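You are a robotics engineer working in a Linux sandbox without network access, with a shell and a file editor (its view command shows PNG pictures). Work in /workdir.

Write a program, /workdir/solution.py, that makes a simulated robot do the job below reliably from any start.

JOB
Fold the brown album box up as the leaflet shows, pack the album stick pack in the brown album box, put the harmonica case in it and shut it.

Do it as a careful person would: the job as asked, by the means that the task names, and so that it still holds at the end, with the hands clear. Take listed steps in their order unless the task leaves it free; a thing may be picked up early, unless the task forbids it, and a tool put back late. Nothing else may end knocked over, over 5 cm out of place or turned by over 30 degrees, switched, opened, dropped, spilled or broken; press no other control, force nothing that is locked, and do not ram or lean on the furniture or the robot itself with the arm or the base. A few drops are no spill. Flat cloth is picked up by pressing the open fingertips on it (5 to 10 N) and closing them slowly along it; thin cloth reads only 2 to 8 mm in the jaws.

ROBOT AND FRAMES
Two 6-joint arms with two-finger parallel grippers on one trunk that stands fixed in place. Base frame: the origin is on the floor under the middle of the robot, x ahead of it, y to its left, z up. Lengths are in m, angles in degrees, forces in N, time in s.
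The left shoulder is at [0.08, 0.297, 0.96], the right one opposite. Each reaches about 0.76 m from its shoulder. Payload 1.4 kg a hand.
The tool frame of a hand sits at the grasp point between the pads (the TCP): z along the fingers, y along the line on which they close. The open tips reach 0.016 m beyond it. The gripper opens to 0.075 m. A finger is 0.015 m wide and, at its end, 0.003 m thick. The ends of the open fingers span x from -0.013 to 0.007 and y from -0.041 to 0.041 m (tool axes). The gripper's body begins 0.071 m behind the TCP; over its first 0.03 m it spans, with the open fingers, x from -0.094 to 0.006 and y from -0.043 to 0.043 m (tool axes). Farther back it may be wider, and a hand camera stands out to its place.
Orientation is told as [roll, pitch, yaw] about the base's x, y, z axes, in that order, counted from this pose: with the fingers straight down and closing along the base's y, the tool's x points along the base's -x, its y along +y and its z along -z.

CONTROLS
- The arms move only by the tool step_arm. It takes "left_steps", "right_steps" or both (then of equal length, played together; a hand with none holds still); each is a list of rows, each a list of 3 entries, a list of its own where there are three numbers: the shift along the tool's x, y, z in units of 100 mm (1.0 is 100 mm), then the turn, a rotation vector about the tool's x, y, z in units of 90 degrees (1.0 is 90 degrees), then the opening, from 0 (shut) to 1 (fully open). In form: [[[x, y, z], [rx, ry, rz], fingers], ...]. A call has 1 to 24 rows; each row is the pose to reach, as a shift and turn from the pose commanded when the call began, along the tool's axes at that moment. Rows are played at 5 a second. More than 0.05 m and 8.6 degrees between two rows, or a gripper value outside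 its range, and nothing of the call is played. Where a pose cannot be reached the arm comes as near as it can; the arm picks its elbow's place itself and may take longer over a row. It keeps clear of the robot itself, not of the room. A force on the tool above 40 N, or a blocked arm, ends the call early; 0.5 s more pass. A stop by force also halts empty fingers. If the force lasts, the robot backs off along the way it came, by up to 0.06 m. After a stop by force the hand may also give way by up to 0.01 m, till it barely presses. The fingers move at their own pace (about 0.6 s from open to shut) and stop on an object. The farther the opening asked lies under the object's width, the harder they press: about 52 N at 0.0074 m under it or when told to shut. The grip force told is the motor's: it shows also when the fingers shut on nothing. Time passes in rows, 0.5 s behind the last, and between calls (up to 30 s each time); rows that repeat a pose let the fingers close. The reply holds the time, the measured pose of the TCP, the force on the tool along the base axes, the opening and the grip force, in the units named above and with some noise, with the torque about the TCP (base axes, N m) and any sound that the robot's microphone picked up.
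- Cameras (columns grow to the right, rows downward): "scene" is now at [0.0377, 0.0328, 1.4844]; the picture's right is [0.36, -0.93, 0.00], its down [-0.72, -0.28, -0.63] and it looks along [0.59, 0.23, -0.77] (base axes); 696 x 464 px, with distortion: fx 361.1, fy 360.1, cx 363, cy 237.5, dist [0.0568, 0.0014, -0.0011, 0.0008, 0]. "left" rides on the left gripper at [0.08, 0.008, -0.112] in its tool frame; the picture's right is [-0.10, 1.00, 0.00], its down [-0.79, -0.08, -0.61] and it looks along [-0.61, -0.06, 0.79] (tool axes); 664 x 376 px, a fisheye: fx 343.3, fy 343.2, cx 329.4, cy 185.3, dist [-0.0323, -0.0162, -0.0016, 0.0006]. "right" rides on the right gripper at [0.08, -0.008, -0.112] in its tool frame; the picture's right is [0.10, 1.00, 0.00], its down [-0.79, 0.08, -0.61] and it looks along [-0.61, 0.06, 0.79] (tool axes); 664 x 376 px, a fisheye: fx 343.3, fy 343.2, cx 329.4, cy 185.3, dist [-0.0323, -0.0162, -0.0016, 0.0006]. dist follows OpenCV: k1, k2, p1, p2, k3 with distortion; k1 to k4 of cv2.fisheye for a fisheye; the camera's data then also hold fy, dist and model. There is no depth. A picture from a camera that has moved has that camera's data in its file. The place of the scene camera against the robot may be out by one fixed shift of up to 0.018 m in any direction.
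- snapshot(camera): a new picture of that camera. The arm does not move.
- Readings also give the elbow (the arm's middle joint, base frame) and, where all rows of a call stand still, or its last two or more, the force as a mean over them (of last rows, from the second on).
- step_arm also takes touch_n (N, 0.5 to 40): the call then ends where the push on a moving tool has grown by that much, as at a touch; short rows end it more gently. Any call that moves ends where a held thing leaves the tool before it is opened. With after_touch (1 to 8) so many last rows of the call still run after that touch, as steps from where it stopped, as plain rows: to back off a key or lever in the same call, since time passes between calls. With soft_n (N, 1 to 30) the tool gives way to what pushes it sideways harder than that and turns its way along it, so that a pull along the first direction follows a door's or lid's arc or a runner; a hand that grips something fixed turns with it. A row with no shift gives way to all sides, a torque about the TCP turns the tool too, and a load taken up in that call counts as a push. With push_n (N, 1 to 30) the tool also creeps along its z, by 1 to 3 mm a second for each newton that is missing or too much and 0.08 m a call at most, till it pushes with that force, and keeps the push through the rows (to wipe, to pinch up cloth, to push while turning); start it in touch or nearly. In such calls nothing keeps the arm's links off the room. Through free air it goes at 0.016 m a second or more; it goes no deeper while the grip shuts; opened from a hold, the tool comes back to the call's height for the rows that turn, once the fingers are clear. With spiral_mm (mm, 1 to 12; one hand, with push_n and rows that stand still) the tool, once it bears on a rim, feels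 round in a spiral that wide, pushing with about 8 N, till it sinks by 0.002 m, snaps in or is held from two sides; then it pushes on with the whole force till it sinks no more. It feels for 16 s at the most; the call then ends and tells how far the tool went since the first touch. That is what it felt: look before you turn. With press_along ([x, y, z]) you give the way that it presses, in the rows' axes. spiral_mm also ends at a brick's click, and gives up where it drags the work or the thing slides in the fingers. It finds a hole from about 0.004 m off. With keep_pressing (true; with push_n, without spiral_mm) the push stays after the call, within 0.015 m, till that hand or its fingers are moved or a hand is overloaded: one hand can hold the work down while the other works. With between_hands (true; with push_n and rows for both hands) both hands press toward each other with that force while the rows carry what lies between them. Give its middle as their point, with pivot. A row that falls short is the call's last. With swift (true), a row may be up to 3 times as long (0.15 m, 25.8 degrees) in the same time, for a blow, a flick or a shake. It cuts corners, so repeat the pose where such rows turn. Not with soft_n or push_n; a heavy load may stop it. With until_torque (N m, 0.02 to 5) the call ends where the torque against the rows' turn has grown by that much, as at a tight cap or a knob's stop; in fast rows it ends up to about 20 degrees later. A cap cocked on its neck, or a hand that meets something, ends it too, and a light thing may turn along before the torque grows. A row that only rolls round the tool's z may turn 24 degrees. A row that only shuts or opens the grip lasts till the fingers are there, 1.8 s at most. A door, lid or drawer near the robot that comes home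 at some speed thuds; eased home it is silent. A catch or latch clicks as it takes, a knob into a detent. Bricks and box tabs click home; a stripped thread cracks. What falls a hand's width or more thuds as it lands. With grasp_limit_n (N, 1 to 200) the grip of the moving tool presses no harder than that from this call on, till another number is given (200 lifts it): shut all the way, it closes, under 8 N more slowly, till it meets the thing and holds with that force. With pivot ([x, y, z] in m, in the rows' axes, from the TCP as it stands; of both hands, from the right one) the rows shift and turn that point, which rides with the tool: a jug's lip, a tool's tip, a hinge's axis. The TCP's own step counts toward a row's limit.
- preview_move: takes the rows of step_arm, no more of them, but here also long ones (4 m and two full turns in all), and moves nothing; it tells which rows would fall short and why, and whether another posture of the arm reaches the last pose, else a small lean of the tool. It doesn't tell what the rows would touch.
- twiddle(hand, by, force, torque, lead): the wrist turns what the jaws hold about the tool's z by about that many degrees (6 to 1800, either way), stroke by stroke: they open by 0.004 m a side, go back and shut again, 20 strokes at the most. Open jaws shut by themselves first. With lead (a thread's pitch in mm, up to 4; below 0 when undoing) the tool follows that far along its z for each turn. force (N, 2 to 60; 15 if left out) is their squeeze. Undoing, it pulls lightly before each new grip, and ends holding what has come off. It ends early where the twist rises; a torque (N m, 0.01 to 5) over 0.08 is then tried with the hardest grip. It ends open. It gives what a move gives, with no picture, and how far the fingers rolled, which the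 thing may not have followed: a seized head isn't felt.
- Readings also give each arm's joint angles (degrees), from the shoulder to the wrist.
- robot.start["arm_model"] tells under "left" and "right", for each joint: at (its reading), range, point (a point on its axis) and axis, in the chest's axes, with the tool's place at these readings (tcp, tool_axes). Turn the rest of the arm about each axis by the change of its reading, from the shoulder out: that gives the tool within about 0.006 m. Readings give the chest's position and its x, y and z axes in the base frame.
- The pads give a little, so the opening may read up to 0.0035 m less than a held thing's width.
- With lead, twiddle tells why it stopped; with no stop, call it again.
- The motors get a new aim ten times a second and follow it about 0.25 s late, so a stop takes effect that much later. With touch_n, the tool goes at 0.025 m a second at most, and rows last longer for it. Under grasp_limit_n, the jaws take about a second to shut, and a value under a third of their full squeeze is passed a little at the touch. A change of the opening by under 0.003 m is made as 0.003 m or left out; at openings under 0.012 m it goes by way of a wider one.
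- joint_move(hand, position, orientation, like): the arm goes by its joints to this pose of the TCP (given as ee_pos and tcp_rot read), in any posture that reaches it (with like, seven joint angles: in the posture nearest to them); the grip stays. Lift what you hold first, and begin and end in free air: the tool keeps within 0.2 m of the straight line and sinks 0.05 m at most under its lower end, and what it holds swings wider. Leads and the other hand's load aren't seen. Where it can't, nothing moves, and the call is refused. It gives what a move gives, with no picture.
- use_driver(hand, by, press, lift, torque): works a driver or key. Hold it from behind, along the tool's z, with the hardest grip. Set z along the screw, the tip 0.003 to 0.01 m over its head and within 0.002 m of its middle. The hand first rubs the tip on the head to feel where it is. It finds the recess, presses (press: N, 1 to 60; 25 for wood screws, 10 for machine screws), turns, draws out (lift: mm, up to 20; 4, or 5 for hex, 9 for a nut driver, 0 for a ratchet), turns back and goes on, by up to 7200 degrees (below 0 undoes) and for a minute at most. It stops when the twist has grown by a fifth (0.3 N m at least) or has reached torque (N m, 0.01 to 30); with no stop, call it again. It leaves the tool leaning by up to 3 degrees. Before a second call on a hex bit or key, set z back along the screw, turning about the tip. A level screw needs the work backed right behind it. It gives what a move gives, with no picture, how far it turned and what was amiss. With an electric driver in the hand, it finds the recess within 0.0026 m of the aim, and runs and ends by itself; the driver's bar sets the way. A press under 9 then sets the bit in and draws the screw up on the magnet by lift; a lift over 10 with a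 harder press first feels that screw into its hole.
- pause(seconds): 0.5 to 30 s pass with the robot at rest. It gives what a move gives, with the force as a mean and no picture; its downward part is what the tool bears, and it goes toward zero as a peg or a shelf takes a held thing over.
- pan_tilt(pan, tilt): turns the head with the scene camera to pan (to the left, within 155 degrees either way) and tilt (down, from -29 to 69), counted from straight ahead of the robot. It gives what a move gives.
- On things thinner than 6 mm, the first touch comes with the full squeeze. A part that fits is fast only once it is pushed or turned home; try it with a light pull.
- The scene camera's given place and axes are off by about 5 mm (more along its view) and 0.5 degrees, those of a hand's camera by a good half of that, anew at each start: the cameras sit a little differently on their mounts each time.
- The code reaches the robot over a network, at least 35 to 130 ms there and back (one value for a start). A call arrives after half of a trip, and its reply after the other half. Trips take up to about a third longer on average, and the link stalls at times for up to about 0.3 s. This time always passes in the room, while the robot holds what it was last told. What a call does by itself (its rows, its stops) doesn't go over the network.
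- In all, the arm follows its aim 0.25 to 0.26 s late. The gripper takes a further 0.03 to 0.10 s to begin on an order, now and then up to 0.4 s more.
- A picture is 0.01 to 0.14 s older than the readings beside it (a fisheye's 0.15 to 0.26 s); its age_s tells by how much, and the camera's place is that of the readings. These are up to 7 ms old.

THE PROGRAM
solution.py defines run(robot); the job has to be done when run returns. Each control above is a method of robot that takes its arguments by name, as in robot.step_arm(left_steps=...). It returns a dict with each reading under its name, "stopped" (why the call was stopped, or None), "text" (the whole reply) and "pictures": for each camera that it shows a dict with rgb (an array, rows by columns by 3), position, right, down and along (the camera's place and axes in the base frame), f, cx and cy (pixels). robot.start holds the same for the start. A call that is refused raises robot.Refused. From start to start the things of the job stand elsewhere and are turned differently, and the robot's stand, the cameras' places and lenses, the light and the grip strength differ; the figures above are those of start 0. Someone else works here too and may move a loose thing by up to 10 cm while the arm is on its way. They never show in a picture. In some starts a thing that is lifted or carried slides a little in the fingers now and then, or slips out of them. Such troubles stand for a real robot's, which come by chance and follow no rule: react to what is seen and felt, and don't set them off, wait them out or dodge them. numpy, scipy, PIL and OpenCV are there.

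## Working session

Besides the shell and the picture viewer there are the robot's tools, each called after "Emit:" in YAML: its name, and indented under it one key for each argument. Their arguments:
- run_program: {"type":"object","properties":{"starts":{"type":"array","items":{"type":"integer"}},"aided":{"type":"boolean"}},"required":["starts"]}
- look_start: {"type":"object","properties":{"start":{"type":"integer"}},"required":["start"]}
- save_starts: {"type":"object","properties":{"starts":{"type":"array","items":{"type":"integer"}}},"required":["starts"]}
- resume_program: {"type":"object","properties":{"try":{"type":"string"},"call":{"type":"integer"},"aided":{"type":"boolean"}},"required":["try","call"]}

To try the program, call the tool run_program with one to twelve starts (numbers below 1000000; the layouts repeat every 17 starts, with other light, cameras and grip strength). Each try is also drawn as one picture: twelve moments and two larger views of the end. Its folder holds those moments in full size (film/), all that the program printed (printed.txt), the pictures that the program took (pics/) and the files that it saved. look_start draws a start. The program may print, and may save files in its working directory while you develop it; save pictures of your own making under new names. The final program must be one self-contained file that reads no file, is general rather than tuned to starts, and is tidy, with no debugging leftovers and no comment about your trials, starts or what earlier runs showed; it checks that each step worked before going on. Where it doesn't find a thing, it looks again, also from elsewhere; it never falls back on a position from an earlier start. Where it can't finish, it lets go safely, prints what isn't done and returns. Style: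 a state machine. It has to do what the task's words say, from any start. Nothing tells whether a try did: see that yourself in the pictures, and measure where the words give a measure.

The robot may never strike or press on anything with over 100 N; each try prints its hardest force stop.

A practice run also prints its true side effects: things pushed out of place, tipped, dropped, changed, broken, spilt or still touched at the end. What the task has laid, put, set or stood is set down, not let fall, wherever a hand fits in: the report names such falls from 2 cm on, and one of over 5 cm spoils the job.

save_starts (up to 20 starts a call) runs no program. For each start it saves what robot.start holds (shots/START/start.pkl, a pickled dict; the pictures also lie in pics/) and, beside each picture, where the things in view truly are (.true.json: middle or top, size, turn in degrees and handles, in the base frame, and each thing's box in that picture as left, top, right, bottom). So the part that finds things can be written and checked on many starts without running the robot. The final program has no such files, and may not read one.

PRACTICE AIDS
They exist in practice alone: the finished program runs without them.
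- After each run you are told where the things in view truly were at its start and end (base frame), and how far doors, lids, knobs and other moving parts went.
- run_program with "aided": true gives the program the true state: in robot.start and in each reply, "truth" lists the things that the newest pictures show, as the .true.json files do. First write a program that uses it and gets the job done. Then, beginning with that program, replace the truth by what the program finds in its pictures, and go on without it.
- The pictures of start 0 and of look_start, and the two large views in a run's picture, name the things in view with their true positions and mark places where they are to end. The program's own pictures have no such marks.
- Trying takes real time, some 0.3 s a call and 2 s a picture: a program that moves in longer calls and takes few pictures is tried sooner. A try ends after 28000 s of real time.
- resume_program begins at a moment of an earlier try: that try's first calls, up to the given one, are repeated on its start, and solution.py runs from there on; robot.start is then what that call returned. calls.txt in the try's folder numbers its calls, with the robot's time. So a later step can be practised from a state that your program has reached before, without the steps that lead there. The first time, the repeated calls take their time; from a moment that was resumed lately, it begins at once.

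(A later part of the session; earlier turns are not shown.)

```bash
cd /workdir/dev; ls ../runs/067_start0/film ../runs/067_start0/pics; sed -n 1,75p src/20_card.py
```

```text
../runs/067_start0/film:
00_988s.png
01_988s.png
02_1050s.png
03_1050s.png
04_1050s.png
05_1050s.png
06_1050s.png
07_1050s.png
08_1050s.png
09_1050s.png
10_1055s.png
11_1055s.png

../runs/067_start0/pics:
531_left.json
531_left.png
534_right.json
534_right.png
536_left.json
536_left.png
549_right.json
549_right.png
558_scene.json
558_scene.png


# ---------------------------------------------------------------- the card

THICK = 3.0
HALF_X, HALF_Y, WALL = 96.6, 81.7, 49.0
SIDES = (("L", -1), ("R", 1))


def cut_pattern():
    """Each panel's parent, a point of its crease, its way out from there and its outline, flat, in mm."""
    def band(x0, y0, x1, y1):
        return [(-x0, y0), (x0, y0), (x1, y1), (-x1, y1)]

    panels = {
        "base": (None, None, None, band(HALF_X, -HALF_Y, HALF_X, HALF_Y)),
        "front": ("base", (0, -HALF_Y), (0, -1), band(98, -HALF_Y, 98, -132)),
        "top": ("front", (0, -130.6), (0, -1), band(95, -130.6, 95, -137.1)),
        "inner": ("top", (0, -137.1), (0, -1), band(93.9, -137.1, 91.5, -186.1)),
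        "back": ("base", (0, HALF_Y), (0, 1), band(HALF_X, HALF_Y, HALF_X, 131.8)),
        "lid": ("back", (0, 130.6), (0, 1), band(93.8, 130.6, 93.8, 285)),
        "flap": ("lid", (0, 283.7), (0, 1), band(88.7, 283.7, 76.5, 327)),
    }
    halves = {
        "tab": ("inner", (0, -186.1), (0, -1), [(37, -186.1), (72, -186.1), (72, -189), (37, -189)]),
        "side": ("base", (HALF_X, 0), (1, 0), [(HALF_X, -78.3), (145.8, -78.3), (145.8, 78.3), (HALF_X, 78.3)]),
        "front ear": ("side", (121, -78.3), (0, -1),
                      [(99, -78.3), (144.2, -78.3), (144.2, -118.5), (134, -139.2), (99, -139.2)]),
        "back ear": ("side", (121, 78.3), (0, 1), [(99, 78.3), (144.2, 78.3), (144.2, 115), (134.4, 135), (99, 135)]),
        "wing": ("lid", (92, 207), (1, 0), [(92, 136.3), (102, 139.4), (111.6, 146.3), (122.8, 160.6),
                                            (134.2, 182), (134.2, 262), (92, 278.9)]),
    }
    for tag, s in SIDES:
        for name, (parent, crease, out, outline) in halves.items():
            panels[f"{name} {tag}"] = (f"side {tag}" if parent == "side" else parent, (s * crease[0], crease[1]),
                                       (s * out[0], out[1]), [(s * x, y) for x, y in outline])
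    return panels


PANELS = cut_pattern()
NAMES = list(PANELS)
CREASES = [name for name in NAMES[1:] if not name.startswith("tab")]


class Card:
    """The blank as hinged slabs, with sample points along their edges."""

    def __init__(self, step=4.0):
        self.planes, rows = [], []
        for i, name in enumerate(NAMES):
            outline = np.array(PANELS[name][3], float)
            planes = [(0, 0, 1, THICK), (0, 0, -1, 0)]
            for a, b in zip(outline, np.roll(outline, -1, 0)):
                t = unit(b - a)
                m = np.array([t[1], -t[0]])
                m *= np.sign(m @ (a - outline.mean(0)))
                planes.append((*m, 0, m @ a))
                count = max(1, int(np.linalg.norm(b - a) / step))
                for k in range(count):
                    p = a + (b - a) * (k + 0.5) / count
                    rows += [(i, *p, z, *t, 0, *m, 0, 0, 0, up) for z, up in ((0, -1), (THICK / 2, 0), (THICK, 1))]
            self.planes.append(np.array(planes, float))
        rows = np.array(rows)
        self.panel = rows[:, 0].astype(int)
        self.point, self.tangent, self.outward, self.normal = np.split(rows[:, 1:], 4, axis=1)
        self.point = self.point / 1000
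        self.arris = self.normal[:, 2] != 0
        beyond = self.point + self.outward * 0.0005
        joined = [(beyond * 1000 @ planes[:, :3].T < planes[:, 3]).all(1) for planes in self.planes]
        self.cut = ~self.arris & ~np.any(joined, axis=0)

    @staticmethod
    def frames(pose, angles):
        """Rotation and offset of each panel, from the flat pattern into the base frame."""
        placed = {"base": (rot(EZ * pose[2]), np.array([pose[0] / 1000, pose[1] / 1000, TABLE]))}
```

View /workdir/runs/067_start0/film.png

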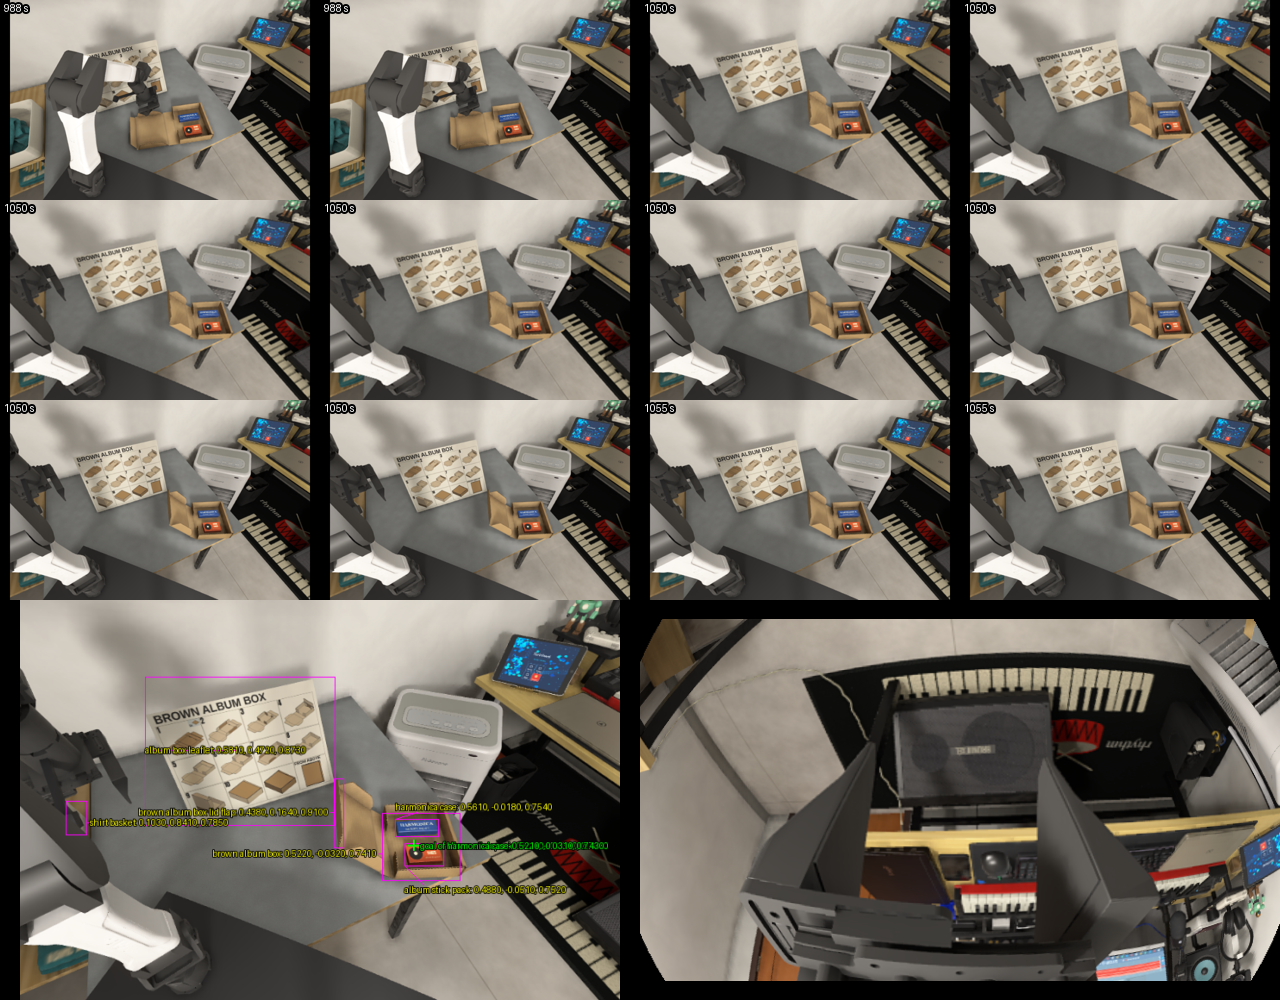

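```bash
cd /workdir/runs; for r in 04[0-6]_* 063_* 064_*; do if grep -q "lid=[1-9][0-9]" $r/log.txt $r/printed.txt 2>/dev/null; then echo "## $r"; cat $r/log.txt $r/printed.txt 2>/dev/null | grep -E "back=[1-9][0-9]|lid=[1-9][0-9]" | head -7 | cut -c1-190; fi; done
```

```text
## 040_start13
433 lid 20 tip [188.  53.] felt [-2.3 -0.3] back=15 inner=94 beL=89 wL=94 lid=5 flap=92 wR=98 box(489,52,14,z1,t0)
434 lid 30 tip [176.  80.] felt [-2.4 -0.8] back=21 inner=94 beL=89 wL=94 lid=9 flap=92 wR=98 box(489,52,14,z1,t0)
435 lid 45 tip [144. 117.] felt [-2.1 -0.1] back=31 inner=94 beL=89 wL=94 lid=14 flap=92 wR=98 box(489,52,14,z1,t0)
436 lid 60 tip [104. 144.] felt [-1.9 -0.6] back=46 inner=94 beL=89 wL=94 lid=12 flap=92 wR=98 box(489,52,14,z2,t1)
438 lid 75 tip [ 62. 152.] felt [-1.7 -0.9] back=60 inner=94 wL=94 lid=11 flap=92 beR=89 wR=98 box(489,52,14,z2,t1)
439 lid 90 tip [ 23. 146.] felt [-1.2 -0.9] back=75 inner=94 wL=94 lid=10 flap=92 beR=89 wR=98 box(489,52,14,z1,t1)
440 lid 105 tip [-10. 134.] felt [-0.9 -0.8] back=90 inner=94 wL=94 lid=9 flap=92 beR=90 wR=98 box(489,52,14,z1,t0)
## 041_start13
448 holder off tip [-77.  80.] felt [-1.6 -1.5] back=90 inner=94 beL=90 wL=94 lid=69 flap=92 beR=90 wR=98 box(489,52,14,z0,t0)
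449 ajar tip [-79.  77.] felt [-1.4 -1.7] back=90 inner=94 wL=94 lid=71 flap=92 beR=90 wR=98 box(489,51,14,z0,t0)
450 flap tip [-79.  77.] felt [-1.4 -1.7] back=90 inner=94 wL=94 lid=71 flap=97 beR=90 wR=98 box(489,51,14,z0,t0)
451 flap tip [-79.  77.] felt [-1.4 -1.6] back=90 inner=94 wL=94 lid=71 flap=108 beR=90 wR=98 box(489,51,14,z0,t0)
453 in tip [-83.  65.] felt [-1.3 -1.7] back=90 inner=94 wL=94 lid=80 flap=110 beR=90 wR=98 box(489,51,14,z0,t0)
454 off tip [-83.  65.] felt [-1.2 -1.6] back=90 inner=94 beL=90 wL=94 lid=80 flap=96 beR=90 wR=98 box(489,51,14,z0,t0)
CHECKPOINT tucked 454 back=90 front=89 inner=94 beL=90 wL=94 sL=91 lid=80 flap=96 beR=90 wR=98 sR=90 top=86 box(489,51,14,z0,t0)
## 043_start13
419 lid 30 tip [171.  84.] felt [-1.8 -0.9] back=22 inner=94 beL=89 wL=94 lid=9 flap=50 beR=89 wR=98 box(489,51,14,z1,t0)
420 lid 60 tip [ 99. 149.] felt [-1.5  0.2] back=48 inner=94 beL=89 wL=94 lid=13 flap=49 beR=89 wR=98 box(489,51,14,z2,t1)
421 lid 90 tip [ 12. 139.] felt [-0.8 -0.5] back=80 inner=94 beL=89 wL=94 lid=10 flap=49 beR=89 wR=98 box(489,51,14,z1,t0)
422 lid 120 tip [-19.  93.] felt [-0.6 -1.9] back=90 inner=94 beL=90 wL=94 lid=30 flap=49 beR=90 wR=98 box(489,51,14,z0,t0)
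423 lid 135 tip [-12.  73.] felt [-1.3 -2.8] back=90 inner=94 beL=90 wL=94 lid=42 flap=49 beR=90 wR=98 box(489,51,14,z0,t0)
424 holder off tip [-12.  73.] felt [-1.3 -3. ] back=90 inner=94 beL=90 wL=94 lid=42 flap=49 beR=90 wR=98 box(489,50,14,z0,t0)
425 lid 143 tip [-18.  66.] felt [-1.1 -3.3] back=90 inner=94 beL=90 wL=94 lid=52 flap=49 beR=90 wR=98 box(489,50,14,z0,t0)
## 044_start13
432 flap 60 tip [-21.  54.] felt [-0.8 -3.8] back=90 inner=94 beL=90 wL=94 lid=65 flap=58 beR=90 wR=98 box(489,51,14,z0,t0)
433 flap 80 tip [-22.  54.] felt [-1.4 -2.9] back=90 inner=94 beL=90 wL=94 lid=66 flap=82 beR=90 wR=98 box(489,51,14,z0,t0)
434 flap 100 tip [-20.  54.] felt [-1.3 -1.3] back=85 inner=94 beL=90 wL=94 lid=73 flap=94 beR=89 wR=98 box(489,52,14,z0,t0)
435 down 0 tip [-18.  54.] felt [-3.  -2.4] back=85 inner=94 beL=90 wL=94 lid=73 flap=94 beR=89 wR=98 box(487,54,14,z0,t0)
436 down 4 tip [-17.  52.] felt [-4.4 -4.1] back=85 inner=94 beL=90 wL=94 lid=73 flap=100 beR=89 wR=98 box(487,54,14,z0,t0)
437 down 8 tip [-18.  49.] felt [-4.7 -3.8] back=86 inner=94 beL=90 wL=94 lid=77 flap=106 beR=89 wR=98 box(487,54,14,z0,t0)
438 down 11 tip [-18.  45.] felt [-5.4 -4.6] back=86 inner=94 beL=90 wL=94 lid=80 flap=108 beR=89 wR=98 box(487,54,14,z0,t0)
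## 063_start0
295 raise_wall L (102,68,45) w2 g52 back=27 lid=3 box(377,172,17,t30)
519 sweep L B(98,152) A(98,152) th-41 w0 g40 back=37 flap=51 lid=29
520 sweep L B(-39,89) A(10,55) th-35 w60 back=90 beR=90 inner=96 lid=45
521 lid R (4,-147,106) w0 g39 lid=41 box(479,51,29)
522 lid L (-2,64,68) w60 lid=49
523 lid L (-2,63,64) w60 lid=54
524 lid L (-2,62,60) w60 lid=59
## 064_start0
295 raise_wall L (102,69,45) w2 g52 back=26 lid=4 box(375,173,17,t30)
483 sweep L B(22,140) A(22,140) th-35 w0 g36 back=57 lid=32 box(476,47,28)
484 sweep L B(-37,90) A(12,56) th-34 w60 back=90 beR=90 lid=36
486 lid L (-5,66,70) w60 lid=45
487 lid L (-6,62,65) w60 lid=51
488 lid L (-4,62,60) w60 lid=57
489 LOOK r ok 0.85 dbox[-11.    0.4   0.7] back=88/90 lid=60/57 sR=92/89
```

```bash
cd /workdir/dev; cat > e1.py <<'EOF'
from ed import *
cut('55_strokes.py','class Closer(Straddle):','    def lid_height(self, total):','''class Closer(Straddle):
    """Lifts the lid and brings it over; `total` is the lid's fold plus that of the back wall."""

    AJAR = 149
    WAYS = ((1, -1), range(-25, 26, 5))

    def __init__(self, frames, flip, lean):
        super().__init__(frames, "back", 0, flip, lean)
        self.reach, self.proud = 50, 0      # where the finger bears at last: how far in, and how far off the lid

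    @property
    def outline(self):
        return [self.pose((200, 120), 0, -15, WIDE), self.entry(0, 0), self.on_flap(0, 0), self.on_flap(10, 50)] + [
            self.on_lid(total) for total in (30, 60, 90, 120)] + self.duet

    @property
    def duet(self):
        return [self.astride(self.AJAR), self.astride(180)]

    def tip(self, place, tilt, gap=0, **loads):
        return self.pose(place, -gap / 2 - 3, tilt, gap, **loads)

    def on_flap(self, back, lid, off=0, thrust=0):
        """The fingertips are on the flap near its root, and thrust along the lid."""
        total = back + lid
        out, up = polar(-thrust, total) + polar(min(thrust, 1.2), total + 90)
        return self.tip(polar(48.9, back) + polar(154.6 + off, total) + polar(17, total + 58), -50, inward=-out, press=-up)

    def on_lid(self, total):
        """The fingertips are under the lid, or behind it."""
        out, up = polar(np.interp(total, (20, 90, 120), (0.5, 1.5, 3)), total + 90)
        along = np.interp(total, (20, 60, 90, 120), (135, 125, 90, 62))
        return self.tip(polar(48.9, max(total - 35, 0)) + polar(along, total) + polar(THICK / 2, total - 90),
                        np.interp(total, (30, 90), (-50, -40)), inward=-out, press=-up)

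''')
cut('55_strokes.py','    def entry(self, back, lid):','    def bear(self, arm, total):','''    @staticmethod
    def sprung(back, lid):
        return back > 35 and lid > 20

    def entry(self, back, lid):
        return self.tip((62, 85), -45) if self.sprung(back, lid) else self.on_flap(back, lid + 8, 35)

    def break_crease(self, arm, back, lid):
        """Buckles the lid at its own crease, so that it does not come up in one piece with the back wall."""
        arm.glide(self.on_flap(back, lid, 18), self.on_flap(back, lid, 0, 1), speed=0.04)
        for rise, fold, thrust in ((3, 8, 3), (7, 17, 3.5), (9, 28, 3), (10, 40, 2.5), (10, 50, 2)):
            if fold > lid:
                arm.rig.follow({arm: self.on_flap(back + rise, fold, 0, thrust)}, 0.01)
        arm.lead = np.zeros(3)
        arm.glide(self.on_flap(back + 5, 32, 4), self.on_flap(back, 20, 10), self.on_flap(back, 8, 10))

    def sweep(self, arm, back, lid):
        """Brings the lid over from lying flat, or from where it has sprung back to."""
        if self.sprung(back, lid):
            arm.glide(self.at_root(min(back, 70) - 15, lid), *[self.at_root(b, lid, 4) for b in (70, 80, 90)], speed=0.03)
        else:
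            self.break_crease(arm, back, lid)
            arm.glide(*[self.on_lid(total) for total in np.linspace(back + 12, 120, 9)], speed=0.06)
        arm.glide(self.tip((-40, 96), -40, WIDE, inward=1.5, press=2), speed=0.04, dwell=2)

    def settle(self, arm):
        """Presses the lid down till it is ajar; tells whether it went."""
        for total in (142, 147, self.AJAR):
            arm.rig.follow({arm: self.astride(total)}, 0.012)
        return np.linalg.norm(self.measure(arm, -arm.width * 500 - 3) - (-self.reach, self.lid_height(self.AJAR))) < 14

''')
edit('55_strokes.py',('''        return self.pose((-3, 50 + up), 0, -40, 0, press=press)
''','''        return self.pose((-2, 50 + up), 0, -40, 0, press=press, inward=press / 5)
'''))
edit('70_job.py',('''        lid = self.get_ready(closer, Closer, reach) if sum(start) < 35 else Closer(self.belief.frames(), *reach)
''','''        lid = self.get_ready(closer, Closer, reach) if sum(start) < 35 else Closer(self.belief.frames(), *reach)
'''),('''        lid.sweep(closer, *start)
        arm.glide(tucker.pose((15, 66), 0, -40, 0), tucker.aside())
        return "tuck"
''','''        taken = arm.here().at
        lid.sweep(closer, *start)
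        lid.origin = lid.origin + (arm.here().at - taken) * (1, 1, 0)
        if not lid.settle(closer):
            closer.lead = np.zeros(3)
            closer.glide(lid.tip((10, 95), -40, WIDE), lid.entry(90, 45), speed=0.04)
            self.let_go()
            return "check"
        arm.glide(tucker.hold(press=2), tucker.pose((15, 66), 0, -40, 0), tucker.aside())
        return "tuck"
'''))
cut('70_job.py','        if not best_guess(self.belief, view, [dict(back','            raise Trouble("the box is not found as it should be")\n        return "done"','''        guesses = [dict(back=(back - 12, back, back + 12), lid=(lid - 15, lid, lid + 15), flap=(15, flap, 95))
                   for back, lid, flap in ((89, 85, 87), (89, 55, 55), (62, 52, 55), (50, 20, 55), (25, 15, 55), (5, 15, 55))]
        if not any(best_guess(self.belief, view, guesses, *search) for search in ((0.03, 4), (0.14, 32))):
''')
edit('35_find.py',('def best_guess(belief, view, guesses):','def best_guess(belief, view, guesses, span, turn):'),('in guess.items()})\n','in guess.items()}, span, turn)\n'))
EOF
python3 e1.py; ./mk.sh o.py st.py x1.py
```

```text
(no output)
```

Emit:
resume_program:
  try: "064_start0"
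  call: 472
  aided: true

```text
start 0: the program ran to its end; ended at 1152 s after 76 calls; force stops 0; side effects: album stick on the floor; harmonica case on the floor; picture: runs/068_start0/film.png
truly, at the start (base frame, m): brown album box middle [0.436, 0.229, 0.741], turned 41.0 degrees; album stick pack middle [0.543, -0.026, 0.749], turned 178.0 degrees; brown album box inside top [0.435, 0.23, 0.743], turned 41.0 degrees; harmonica case middle [0.638, 0.041, 0.751], turned -84.0 degrees; brown album box left back ear middle [0.275, 0.23, 0.741], turned to 0.0 degrees (shut 90.0, open 0.0); brown album box back wall middle [0.366, 0.309, 0.741], turned to -0.0 degrees (shut 90.0, open 0.0); brown album box left lid wing middle [0.214, 0.316, 0.741], turned to 0.0 degrees (shut 90.0, open 0.0); brown album box left side middle [0.344, 0.15, 0.741], turned to 0.0 degrees (shut 90.0, open 0.0); brown album box lid middle [0.3, 0.386, 0.741], turned to 0.0 degrees (shut 90.0, open 0.0); brown album box right back ear middle [0.458, 0.388, 0.741], turned to 0.0 degrees (shut 90.0, open 0.0); brown album box lid flap middle [0.237, 0.459, 0.741], turned to 0.0 degrees (shut 90.0, open 0.0); brown album box left front ear middle [0.415, 0.069, 0.741], turned to -0.0 degrees (shut 90.0, open 0.0); brown album box right lid wing middle [0.382, 0.461, 0.741], turned to 0.0 degrees (shut 90.0, open 0.0); brown album box front wall middle [0.505, 0.149, 0.741], turned to -0.0 degrees (shut 90.0, open 0.0); brown album box right side middle [0.527, 0.308, 0.741], turned to 0.0 degrees (shut 90.0, open 0.0); brown album box wall top middle [0.524, 0.128, 0.741], turned to -0.0 degrees (shut 90.0, open 0.0)
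truly, at the end (base frame, m): brown album box middle [0.463, -0.244, 0.09], turned -73.0 degrees; brown album box inside top [0.46, -0.245, 0.09], turned -73.0 degrees; harmonica case middle [0.351, -0.431, 0.018], turned 110.0 degrees; album box leaflet middle [0.581, 0.472, 0.873], turned -48.0 degrees; shirt basket middle [0.103, 0.841, 0.785], turned -135.0 degrees
truly, parts that move: brown album box left back ear turns from 90 (shut) to 0 (open) degrees: 0 at the start, 0 to 169.9 on the way, 102 at the end; brown album box back wall turns from 90 (shut) to 0 (open) degrees: -0 at the start, -0 to 57.4 on the way, 28.9 at the end; brown album box left lid wing turns from 90 (shut) to 0 (open) degrees: 0 at the start, 0 to 107.4 on the way, 93.6 at the end; brown album box left side turns from 90 (shut) to 0 (open) degrees: 0 at the start, 0 to 89.8 on the way, 89.7 at the end; brown album box lid turns from 90 (shut) to 0 (open) degrees: 0 at the start, -1.2 to 126.6 on the way, 83.4 at the end; brown album box right back ear turns from 90 (shut) to 0 (open) degrees: 0 at the start, 0 to 138.8 on the way, 101.5 at the end; brown album box lid flap turns from 90 (shut) to 0 (open) degrees: 0 at the start, 0 to 61.4 on the way, 53.5 at the end; brown album box left front ear turns from 90 (shut) to 0 (open) degrees: -0 at the start, -0 to 90 on the way, 89.6 at the end
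Stopped, as the box is not found as it should be. Not done: bring the lid over; tuck the flap in and press the lid shut; make sure that the lid stays shut.
```

```bash
cd /workdir/dev; N=70 ./last | cut -c1-170 | sed 's/ g3[0-9]//; s/ A([-0-9,]*) \(th-[0-9]*\) w0/ \1/' | grep -v snapshot
```

```text
#### 068_start0
resumed (988.4, 0.433) 988.5 0.4324
== lid 0 call 472 t=988 back=2 beL=91 beR=88 flap=54 front=89 feL=90 feR=90 inner=93 sL=90 sR=89 top=86 wL=94 wR=94
ROOM [('l', 1, 25), ('r', -1, 25)] '12') [459.9  56.6  29.5]
473 travel L w75 flap=53.8 lid=-0.7
474 travel R w0 back=2.1 flap=53.8 lid=-0.7
475 LOOK r ok 1.00 dbox[-11.9   0.1   0. ] beR=91/88
476 travel L w75 back=2.1 flap=53.8 lid=-0.7
477 LOOK l ok 0.83 dbox[-12.8  -1.   -0.2] beR=92/88
478 travel L w0 back=2.1 flap=53.8 lid=-0.7
479 lid R (11,-82,68) w0 flap=53.8 lid=-0.7
480 lid R (5,-78,52) w0 flap=53.8 lid=-0.7
481 break_crease L B(213,20) th-51 flap=61.4 lid=-1.2
482 break_crease L B(204,58) th-51 flap=60.6 lid=3.7
483 break_crease L B(192,87) th-51 flap=61.2 lid=8.1
484 break_crease L B(170,116) th-50 flap=56.1 lid=13.0
485 break_crease L B(142,144) th-50 flap=55.3 lid=15.9
486 break_crease L B(117,161) th-51 flap=54.7 lid=28.3
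487 break_crease L B(218,40) th-50 flap=54.1 lid=8.6
488 sweep L B(24,126) th-41 back=38.8 flap=54.0 lid=62.7
489 sweep L B(-23,117) th-42 back=52.4 beL=140 beR=139 flap=54.0 lid=74.0 wL=102 wR=102
490 sweep L B(-40,101) A(17,53) th-40 w75 back=54.3 beL=159 flap=54.0 lid=85.5 wL=107 wR=125
491 settle L B(-37,93) A(14,54) th-38 w65 back=57.0 beL=161 flap=53.9 lid=85.7 wR=127
492 settle L B(-40,91) A(12,52) th-37 w65 back=57.4 beL=164 flap=53.9 lid=91.5 wR=133
493 settle L B(-41,89) A(11,50) th-37 w65 back=57.3 beL=166 flap=53.9 lid=95.8 wR=138
494 lid R (9,-155,104) w0 back=25.0 flap=53.9 lid=117.9 wL=105 wR=133 box(479,24,29)
== tuck 0 call 494 t=1033 back=25 beL=165 beR=139 flap=54 front=89 feL=90 feR=90 inner=93 lid=118 sL=90 sR=89 top=86 wL=105 wR=133
495 LOOK r FAIL 0.42 dbox[-17.   18.7   0.2] beL=90/165 back=89/25 wL=93/105 lid=60/118 beR=92/139 flap=54/54 wR=93/133
496 let_go L (-13,57,59) w75 back=27.0 flap=53.9 lid=114.7 wR=130 box(480,22,29)
497 let_go L (-15,58,100) w74 back=35.8 beL=114 beR=109 flap=53.9 lid=80.9 wL=99 wR=102 box(490,5,30)
498 let_go R (14,-157,111) w20 back=35.8 flap=53.9 lid=80.7
499 let_go R (14,-157,111) w20 back=35.8 flap=53.9 lid=80.7
500 travel L w75 beL=99 beR=90 flap=53.8 lid=66.5 wR=94
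== check 0 call 501 t=1047 back=36 beL=99 beR=90 flap=54 front=89 feL=90 feR=90 inner=93 lid=66 sL=90 sR=89 top=86 wL=99 wR=94
503 LOOK s ok 0.56 dbox[-30.9  35.3  -0.3] beL=90/99 back=89/36 wL=93/99 lid=104/66 flap=15/54 sR=87/89
503 LOOK s ok 0.62 dbox[-30.9  34.9  -0.2] beL=90/99 back=112/36 wL=93/99 lid=60/66 flap=38/54 sR=87/89
503 LOOK s ok 0.95 dbox[-18.7  -0.1  -0.3] beL=90/99 back=28/36 wL=93/99 lid=65/66 flap=53/54 sR=86/89 top=83/86
503 LOOK s ok 0.92 dbox[-20.5   3.4  -0.4] beL=90/99 back=36/36 wL=93/99 lid=59/66 flap=99/54 front=84/89 sR=86/89 top=83/86
503 LOOK s FAIL 0.45 dbox[-31.   51.1  -0.3] beL=90/99 back=25/36 wL=93/99 lid=15/66 flap=55/54
503 LOOK s FAIL 0.52 dbox[-31.   51.1  -0.3] beL=90/99 back=5/36 wL=93/99 lid=15/66 flap=55/54
== lid 1 call 503 t=1058 
ROOM [('l', 1, 20), ('r', -1, 25)] '10') [471.5   4.7  29.7]
504 travel R w0 g40 flap=53.8 wL=94
505 LOOK r ok 0.82 dbox[-10.7  -0.1  -0.1] beL=90/99 back=28/36 lid=65/66 flap=57/54 sR=87/89 top=83/86
506 travel L w0 g40 flap=53.8 lid=66.5
507 lid R (5,-82,63) w0 g40 flap=53.8 lid=66.5
508 lid R (4,-79,53) w0 g40 flap=53.8 lid=66.5
509 break_crease L B(22,183) th-50 g40 flap=53.8 lid=71.4
510 break_crease L B(178,134) th-50 g40 flap=53.8 lid=64.7
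511 sweep L B(-8,122) th-41 back=41.0 beL=128 beR=128 flap=53.8 lid=77.8
512 sweep L B(-30,110) th-42 g40 back=45.0 beL=158 beR=139 flap=53.8 lid=87.3 wL=104 wR=117
513 sweep L B(-42,100) A(14,51) th-41 w75 back=25.9 beL=165 flap=53.8 lid=113.3 wR=127
514 settle L B(-40,87) A(11,47) th-38 w65 back=23.9 beL=167 flap=53.8 lid=119.5 wR=134
515 settle L B(-42,84) A(9,44) th-38 w65 back=22.5 beL=169 flap=53.8 lid=124.3 wR=142
516 settle L B(-42,82) A(9,42) th-37 w65 back=21.3 flap=53.8 lid=126.6 wR=146
517 lid R (7,-156,104) w0 g40 back=20.8 flap=53.8 lid=126.6 box(491,-1,30)
== tuck 1 call 517 t=1091 
518 LOOK r FAIL 0.36 dbox[-11.5   4.1   0.6] beL=90/170 back=89/21 wL=93/103 lid=60/127 beR=92/139 flap=57/54 wR=92/145 sR=87/89 top=83/86
519 let_go L (-4,64,70) w75 back=17.9 flap=53.8 lid=124.1 wR=135
520 let_go L (-4,65,100) w75 back=33.6 beL=161 flap=53.8 lid=100.2 wR=120
521 let_go R (6,-157,105) w20 back=33.6 flap=53.8 lid=100.2
522 let_go R (6,-157,105) w20 back=33.6 flap=53.8 lid=100.1
523 travel L w75 beL=102 flap=53.7 lid=78.6 wL=94 wR=94
== check 1 call 524 t=1105 
526 LOOK s FAIL 0.54 dbox[-12.7   5.5  -0. ] beL=90/102 back=89/34 lid=85/79 beR=92/139 flap=87/54 sR=87/89 top=83/86
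526 LOOK s ok 0.59 dbox[-30.4  34.4  -0.1] beL=90/102 back=99/34 lid=67/79 beR=92/139 flap=39/54 sR=86/89 top=83/86
```

```bash
cd /workdir/dev; cat src/60_plan.py
```

```text
# ---------------------------------------------------------------- where the box must lie and how the hands get there

def hand_balls(p, R, width):
    """Middles and radii of balls that fill the hand at one or many poses; the first two are its fingertips."""
    w = width / 2
    balls = np.array([(x, s * y, z, r) for x, y, z, r in (
        (0, w + 0.002, 0.009, 0.007), (-0.035, w + 0.004, -0.03, 0.012), (-0.07, 0.025, -0.09, 0.03),
        (-0.015, 0.025, -0.09, 0.028)) for s in (1, -1)] + [(0.08, 0, -0.12, 0.032), (-0.044, 0, -0.17, 0.05)])
    return p[..., None, :] + balls[:, :3] @ np.swapaxes(R, -1, -2), balls[:, 3]


def turned(points, angles):
    """The points, turned about the vertical by each of the angles."""
    c, s = (f(angles).reshape(-1, *[1] * (points.ndim - 1)) for f in (cos, sin))
    x, y, z = np.moveaxis(points, -1, 0)
    return np.stack([c * x - s * y, s * x + c * y, z + 0 * c], -1)


class Site:
    """The table, the leaflet that stands on it and the robot's own platform."""

    AMPLE = 25      # mm or degrees of room, more than which is no better

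    def __init__(self, table, leaflet):
        self.table, self.leaflet = table, leaflet

    def clearance(self, points):
        x, y, z = np.moveaxis(self.leaflet.local(points), -1, 0)
        leaflet = np.max([0.451 * z - 0.892 * x, 0.976 * (x - 0.193) + 0.217 * z, abs(y) - 0.21, z - 0.265], 0)
        return np.minimum(leaflet, np.maximum(points[..., 0] - PLATFORM[1][0], points[..., 2] - PLATFORM[1][2]))

    def inside_edge(self, points):
        return (TABLE_SIZE / 2 - abs(self.table.local(points)[..., :2])).min(-1)

    def room(self, hand, poses, boxes=((0, 0, 0),)):
        """The least room that an arm has at these poses, when they are turned and shifted by each of `boxes`."""
        boxes = np.array(boxes, float)
        shift, least = boxes[:, None] * (0.001, 0.001, 0), self.AMPLE
        for pose in poses:
            sent = [pose.tcp, pose.tcp + pose.push / 250] if np.linalg.norm(pose.push) > 5 else [pose.tcp]
            p = turned(np.array(sent), boxes[:, 2]) + shift
            R = np.swapaxes(turned(pose.R.T, boxes[:, 2]), 1, 2)[:, None].repeat(len(sent), 1)
            middles, radii = hand_balls(p, R, pose.width)
            clear = self.clearance(middles[:, 0]) - radii
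            if len(sent) > 1:
                clear = np.minimum(clear, np.maximum(*(middles[:, 1] - PLATFORM[1])[..., ::2].T).T - radii + 0.01)
            if pose.push[2] < 0:
                clear[:, :2] = np.minimum(clear[:, :2], self.inside_edge(middles[:, 0, :2]))
            least = np.minimum(least, np.minimum(joint_room(hand, p, R).min(1), clear.min(1) * 1000))
        return least


class Role:
    """A hand's part in a step, with all the ways in which it can be played."""

    def __init__(self, hands, kind, *choices):
        frames = CARD.frames((0, 0, 0), {"side L": 88, "side R": 88})
        self.strokes = {((hand, way),): kind(frames, *way) for hand, way in product(hands, product(*choices))}
        self.chart = None

    def ratings(self, site, boxes):
        """For each cast of hands and ways, how well it goes with the box lying at each of these places."""
        rated = {}
        for cast, stroke in self.strokes.items():
            room = site.room(cast[0][0], stroke.outline, boxes)
            rated[cast] = room - stroke.cost * np.clip(room / 20, 0, 0.7)
        return rated

    def best(self, site, boxes):
        """The rating and the cast that do best with the box at all of these places."""
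        return max(((rating.min(), cast) for cast, rating in self.ratings(site, boxes).items()), key=lambda r: r[0])


class Duet(Role):
    """Two roles that are played together, by ways in which the hands keep clear of each other."""

    WRIST = np.array([(-0.043, 0, -0.1), (-0.044, 0, -0.17)]), np.array([0.055, 0.078])     # what the robot keeps apart

    def __init__(self, first, second):
        self.roles, self.chart = (first, second), None
        count = len(next(iter(first.strokes.values())).duet)        # the first may join in for the last poses only
        gaps = [self.gaps(*([[balls(pose) for pose in stroke.duet[-count:]] for stroke in role.strokes.values()]
                            for role in self.roles)) for balls in (self.hand, self.wrist)]
        self.room = dict(zip(product(first.strokes, second.strokes), np.minimum(*gaps).ravel()))

    @staticmethod
    def hand(pose):
        return np.c_[hand_balls(pose.tcp, pose.R, pose.width)]

    def wrist(self, pose):
        return np.c_[pose.tcp + pose.push / 400 + self.WRIST[0] @ pose.R.T, self.WRIST[1]]

    @staticmethod
    def gaps(first, second):
        a, b = np.array(first)[:, None, :, :, None], np.array(second)[None, :, :, None]
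        return (np.linalg.norm((a - b)[..., :3], axis=-1) - (a + b)[..., 3]).min((2, 3, 4)) * 1000

    def ratings(self, site, boxes):
        first, second = (role.ratings(site, boxes) for role in self.roles)
        return {a + b: np.minimum(np.minimum(first[a], second[b]), room) + (first[a] + second[b]).clip(0) / 40
                for (a, b), room in self.room.items() if room > 5}


class Relay(Role):
    """Two duets in a row, through which the second hand keeps to its way."""

    def __init__(self, first, then, throughout):
        self.duets, self.chart = (Duet(first, throughout), Duet(then, throughout)), None

    def ratings(self, site, boxes):
        first, then = (duet.ratings(site, boxes) for duet in self.duets)
        sequels = {}
        for (_, kept), rating in then.items():
            sequels[kept] = np.maximum(sequels.get(kept, rating), rating)
        return {cast: np.minimum(rating, sequels[cast[1]]) + (rating + sequels[cast[1]]).clip(0) / 80
                for cast, rating in first.items() if cast[1] in sequels}

    def sequel(self, site, box, kept):
        """The best way for the first hand's second role."""
        rated = self.duets[1].ratings(site, [box])
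        return max((cast for cast in rated if cast[1] == kept), key=lambda cast: rated[cast].min())[0][1]


class Planner:
    """Chooses places for the box from which as many steps as possible can be done."""

    def __init__(self, site, box):
        self.site = site
        boxes = np.array(list(product(np.arange(280, 620, 20.0), np.arange(-120, 320, 20.0),
                                      box[2] + np.arange(-54, 55, 6))))
        self.boxes = boxes[self.fit(boxes, CARD.frames((0, 0, 0), dict.fromkeys(CREASES[:3] + ["side L", "side R"], 90)),
                                    []) > 0]

    def fit(self, boxes, frames, items):
        """How far the card is, in mm, from the things on the table and from tipping off it."""
        chart, corners = Chart((0, 0), 0.45, 0.003), np.vstack(CARD.slabs(frames))
        apart = cv2.distanceTransform(1 - chart.fill(CARD.slabs(frames)).astype(np.uint8), cv2.DIST_L2, 5) * chart.cell
        foot = [(x, y, 0) for x in (0, 0.06, 0.12, 0.19) for y in np.linspace(-0.21, 0.21, 15)]
        things = np.vstack([self.site.leaflet.world(foot)] + [item.corners()[::2] for item in items])
        shift = boxes[:, None] * (0.001, 0.001, 0)
        local = np.einsum("nki,nji->nkj", things - shift, turned(np.eye(3), boxes[:, 2]))
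        clear = sample(apart, local[..., :2] / chart.cell + chart.count).min(1)
        base = turned(rectangle(2 * HALF_X, 2 * HALF_Y) / 1000, boxes[:, 2]) + shift
        nearest = (turned(corners, boxes[:, 2]) + shift)[..., 0].min(1) - 0.05
        return np.min([clear, self.site.inside_edge(base).min(1), nearest], 0) * 1000

    def chart(self, role):
        if role.chart is None:
            role.chart = np.max(list(role.ratings(self.site, self.boxes).values()), 0)
        return role.chart

    def route(self, steps, box, angles, items):
        """A way to slide the box to the place that is best for these steps, and how well the first goes there."""
        frames, scale = CARD.frames((0, 0, 0), angles), (1, 1, 3.3)
        fit = self.fit(self.boxes, frames, items)
        least = min(self.fit(np.array([box]), frames, items)[0] - 2, 4)

        def line(a, b):
            return np.linspace(a, b, 2 + int(np.linalg.norm((b - a) * scale) / 20))

        def is_free(a, b):
            return self.fit(line(a, b), frames, items).min() >= least

        free = fit > 6
        boxes, value = np.vstack([self.boxes[free], box]), 0
        apart = cdist(boxes * scale, boxes * scale).astype(np.float32)
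        for step in steps[::-1]:
            rating = self.chart(step)[free]
            worth = np.interp(rating, (0, 8, 18), (-150, -8, 0)) + value
            value = np.maximum(worth, (worth - 15 - apart[:-1, :-1] / 15).max(1, initial=-1e6))
        links = np.where(apart < 36, apart + 0.01, 0)
        links[-1] = links[:, -1] = 0
        for i in np.argsort(apart[-1, :-1])[:30]:
            links[-1, i] = (apart[-1, i] + 0.01) * is_free(box, boxes[i])
        lengths, before = dijkstra(csr_matrix(links), indices=len(boxes) - 1, return_predecessors=True)
        worth = worth + np.minimum(fit[free], 24) / 4 - lengths[:-1] / 15
        if not np.isfinite(worth).any():
            return [box], -1
        chain = [np.argmax(worth)]
        while before[chain[-1]] >= 0:
            chain.append(before[chain[-1]])
        promised, way = rating[chain[0]], [box]
        while len(chain) > 1:
            k = next((k for k, i in enumerate(chain[:-1]) if is_free(way[-1], boxes[i])), len(chain) - 2)
            way, chain = way + list(line(way[-1], boxes[chain[k]])[1:]), chain[:k + 1]
        return way, promised
```

```bash
cd /workdir/dev; cat > e1.py <<'EOF'
from ed import *
cut('55_strokes.py','    @property\n    def outline(self):\n        return [self.pose((200, 120), 0, -15, WIDE)','    def lid_height(self, total):','''    @property
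    def outline(self):
        return [self.pose((200, 120), 0, -15, WIDE), self.entry(0, 0), self.tip((228, 3), -50), self.under(193, 30),
                self.under(193, 54), self.under(62, 25), self.behind(90, 12, 75)] + self.duet

    @property
    def duet(self):
        return [self.astride(self.AJAR), self.astride(180)]

    def tip(self, place, tilt, gap=0, **loads):
        return self.pose(place, -gap / 2 - 3, tilt, gap, **loads)

    def under(self, radius, slope, force=0):
        """The fingertips are this far from the foot of the back wall, and push it round."""
        return self.tip(polar(radius, slope), -50, inward=force * sin(slope), press=-force * cos(slope))

    def behind(self, back, lid, along, force=0):
        """The fingertips push on the lid, this far from its crease."""
        total = back + lid
        return self.tip(polar(48.9, back) + polar(along, total) + polar(THICK / 2, total - 90),
                        np.interp(total, (70, 100), (-50, -40)), inward=force * sin(total), press=-force * cos(total))

''')
cut('55_strokes.py','    def at_root(self, back, lid, inward=0):','    def bear(self, arm, total):','''    def entry(self, back, lid):
        """Where the hand begins: behind the back wall if that stands up, or else beyond the lid's end."""
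        return self.under(100, 28) if back + lid > 62 else self.tip(polar(48.9, back) + polar(196, back + lid) + (0, 40), -50)

    def lift(self, arm, slope):
        """Gets under the end of the lid, lifts it and slides down to its root."""
        if slope < 12:
            arm.glide(self.tip((232, 12), -50))
            arm.glide(self.tip((228, 3), -50, press=2), self.tip((195, 3), -50, press=1, inward=1.5), speed=0.02)
            arm.rig.follow({arm: self.tip((192, 12), -50, inward=1.5)}, 0.008, speed=0.03)
            arm.lead = np.zeros(3)
        else:
            arm.glide(self.under(240, slope - 10), self.under(190, slope - 10))
        arm.glide(*[self.under(191, angle, 1.2) for angle in np.linspace(max(slope, 10), 54, 5)], speed=0.06)
        arm.glide(self.under(62, 25))

    def sweep(self, arm, back, lid):
        """Stands the back wall up before it bends the lid, as else the wings would run into the ears."""
        if back + lid <= 62:
            self.lift(arm, back + 0.75 * lid)
        lid = max(lid, 8)
        arm.glide(*[self.behind(angle, lid, 12, 3.5) for angle in (30, 45, 60, 75, 90)], speed=0.04)
        for fold, along, force in ((12, 75, 2), (24, 75, 3.5), (36, 68, 3.5), (46, 62, 3.5)):
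            if fold > lid:
                arm.rig.follow({arm: self.behind(90, fold, along, force)}, 0.012)
        arm.glide(self.tip((-42, 94), -40, WIDE, inward=1.5, press=2), speed=0.04, dwell=2)

    def settle(self, arm):
        """Presses the lid down till it is ajar, and stops pushing the box; tells whether it went."""
        for total in (143, 147, self.AJAR):
            arm.rig.follow({arm: self.astride(total)}, 0.012)
        out, up = self.measure(arm, -arm.width * 500 - 3)
        self.reach, arm.lead = np.clip(-out, 38, 58), arm.lead * EZ
        arm.glide(self.astride(self.AJAR))
        return -out > 32 and up < self.lid_height(self.AJAR) + 12

    def give_up(self, arm):
        arm.lead = np.zeros(3)
        arm.glide(self.tip((-20, 105), -40, WIDE), self.tip((30, 110), -40, WIDE), self.tip((90, 110), -40, WIDE), speed=0.05)

''')
edit('55_strokes.py',('press=press, inward=press / 5)','press=press, inward=press / 4)'),('self.hold(press=12), self.tip((-10','self.hold(press=14), self.tip((-10'))
edit('70_job.py',('''            closer.lead = np.zeros(3)
            closer.glide(lid.tip((10, 95), -40, WIDE), lid.entry(90, 45), speed=0.04)
''','''            lid.give_up(closer)
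'''),('tucker.hold(press=12)','tucker.hold(press=14)'),('''        if self.unsure:
            self.let_go()
''','''        if self.unsure:
            Closer(self.belief.frames(), *reach).give_up(closer)
            self.let_go()
'''))
edit('60_plan.py',('''        base = turned(rectangle(2 * HALF_X, 2 * HALF_Y) / 1000, boxes[:, 2]) + shift
''',''),('self.site.inside_edge(base).min(1), nearest]','self.site.footing(boxes), nearest]'),('''    def room(self, hand''','''    def footing(self, boxes):
        """How far the box's base is from the table's edge at each of these places."""
        base = turned(rectangle(2 * HALF_X, 2 * HALF_Y) / 1000, boxes[:, 2]) + boxes[:, None] * (0.001, 0.001, 0)
        return self.inside_edge(base).min(1)

    def room(self, hand'''))
edit('65_bench.py',('''            route, promised = self.route_for''','''            rating = min(rating, max(self.site.footing(self.belief.box[None])[0] * 1000 + 12, 1))
            route, promised = self.route_for'''))
EOF
python3 e1.py; cat > x1.py <<'EOF'
OPT['mirror']=False; OPT['fine']=('back','lid','flap'); OPT['stop']='check'
_sw = Closer.sweep
def _sweep(self, arm, *a):
    _pl = arm.rig.play
    def play(plans, **o):
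        r = _pl(plans, **o); arm.rig.call('snapshot', camera='scene'); return r
    arm.rig.play = play
    try: _sw(self, arm, *a)
    finally: del arm.rig.play
Closer.sweep = _sweep
EOF
./mk.sh o.py st.py x1.py
```

```text
(no output)
```

Emit:
resume_program:
  try: "064_start0"
  call: 472
  aided: true

```text
start 0: the program ran to its end; ended at 1144 s after 131 calls; force stops 0; side effects: none; picture: runs/069_start0/film.png
truly, at the start (base frame, m): brown album box middle [0.436, 0.229, 0.741], turned 41.0 degrees; album stick pack middle [0.543, -0.026, 0.749], turned 178.0 degrees; brown album box inside top [0.435, 0.23, 0.743], turned 41.0 degrees; harmonica case middle [0.638, 0.041, 0.751], turned -84.0 degrees; brown album box left back ear middle [0.275, 0.23, 0.741], turned to 0.0 degrees (shut 90.0, open 0.0); brown album box back wall middle [0.366, 0.309, 0.741], turned to -0.0 degrees (shut 90.0, open 0.0); brown album box left lid wing middle [0.214, 0.316, 0.741], turned to 0.0 degrees (shut 90.0, open 0.0); brown album box left side middle [0.344, 0.15, 0.741], turned to 0.0 degrees (shut 90.0, open 0.0); brown album box lid middle [0.3, 0.386, 0.741], turned to 0.0 degrees (shut 90.0, open 0.0); brown album box right back ear middle [0.458, 0.388, 0.741], turned to 0.0 degrees (shut 90.0, open 0.0); brown album box lid flap middle [0.237, 0.459, 0.741], turned to 0.0 degrees (shut 90.0, open 0.0); brown album box left front ear middle [0.415, 0.069, 0.741], turned to -0.0 degrees (shut 90.0, open 0.0); brown album box right lid wing middle [0.382, 0.461, 0.741], turned to 0.0 degrees (shut 90.0, open 0.0); brown album box front wall middle [0.505, 0.149, 0.741], turned to -0.0 degrees (shut 90.0, open 0.0); brown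 album box right side middle [0.527, 0.308, 0.741], turned to 0.0 degrees (shut 90.0, open 0.0); brown album box wall top middle [0.524, 0.128, 0.741], turned to -0.0 degrees (shut 90.0, open 0.0)
truly, at the end (base frame, m): brown album box middle [0.476, 0.038, 0.741], turned 30.0 degrees; album stick pack middle [0.44, 0.017, 0.752], turned -60.0 degrees; brown album box inside top [0.476, 0.04, 0.743], turned 30.0 degrees; harmonica case middle [0.506, 0.059, 0.754], turned -60.0 degrees; album box leaflet middle [0.581, 0.472, 0.873], turned -48.0 degrees; shirt basket middle [0.103, 0.841, 0.785], turned -135.0 degrees
truly, parts that move: brown album box left back ear turns from 90 (shut) to 0 (open) degrees: 0 at the start, 0 to 91.2 on the way, 89.6 at the end; brown album box back wall turns from 90 (shut) to 0 (open) degrees: -0 at the start, -0 to 90.5 on the way, 52 at the end; brown album box left lid wing turns from 90 (shut) to 0 (open) degrees: 0 at the start, 0 to 93.9 on the way, 91.4 at the end; brown album box left side turns from 90 (shut) to 0 (open) degrees: 0 at the start, 0 to 89.8 on the way, 89.6 at the end; brown album box lid turns from 90 (shut) to 0 (open) degrees: 0 at the start, -0.7 to 87.2 on the way, 52.3 at the end; brown album box right back ear turns from 90 (shut) to 0 (open) degrees: 0 at the start, 0 to 90.1 on the way, 88.2 at the end; brown album box lid flap turns from 90 (shut) to 0 (open) degrees: 0 at the start, 0 to 98.6 on the way, 42.1 at the end; brown album box left front ear turns from 90 (shut) to 0 (open) degrees: -0 at the start, -0 to 90.2 on the way, 89.6 at the end
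```

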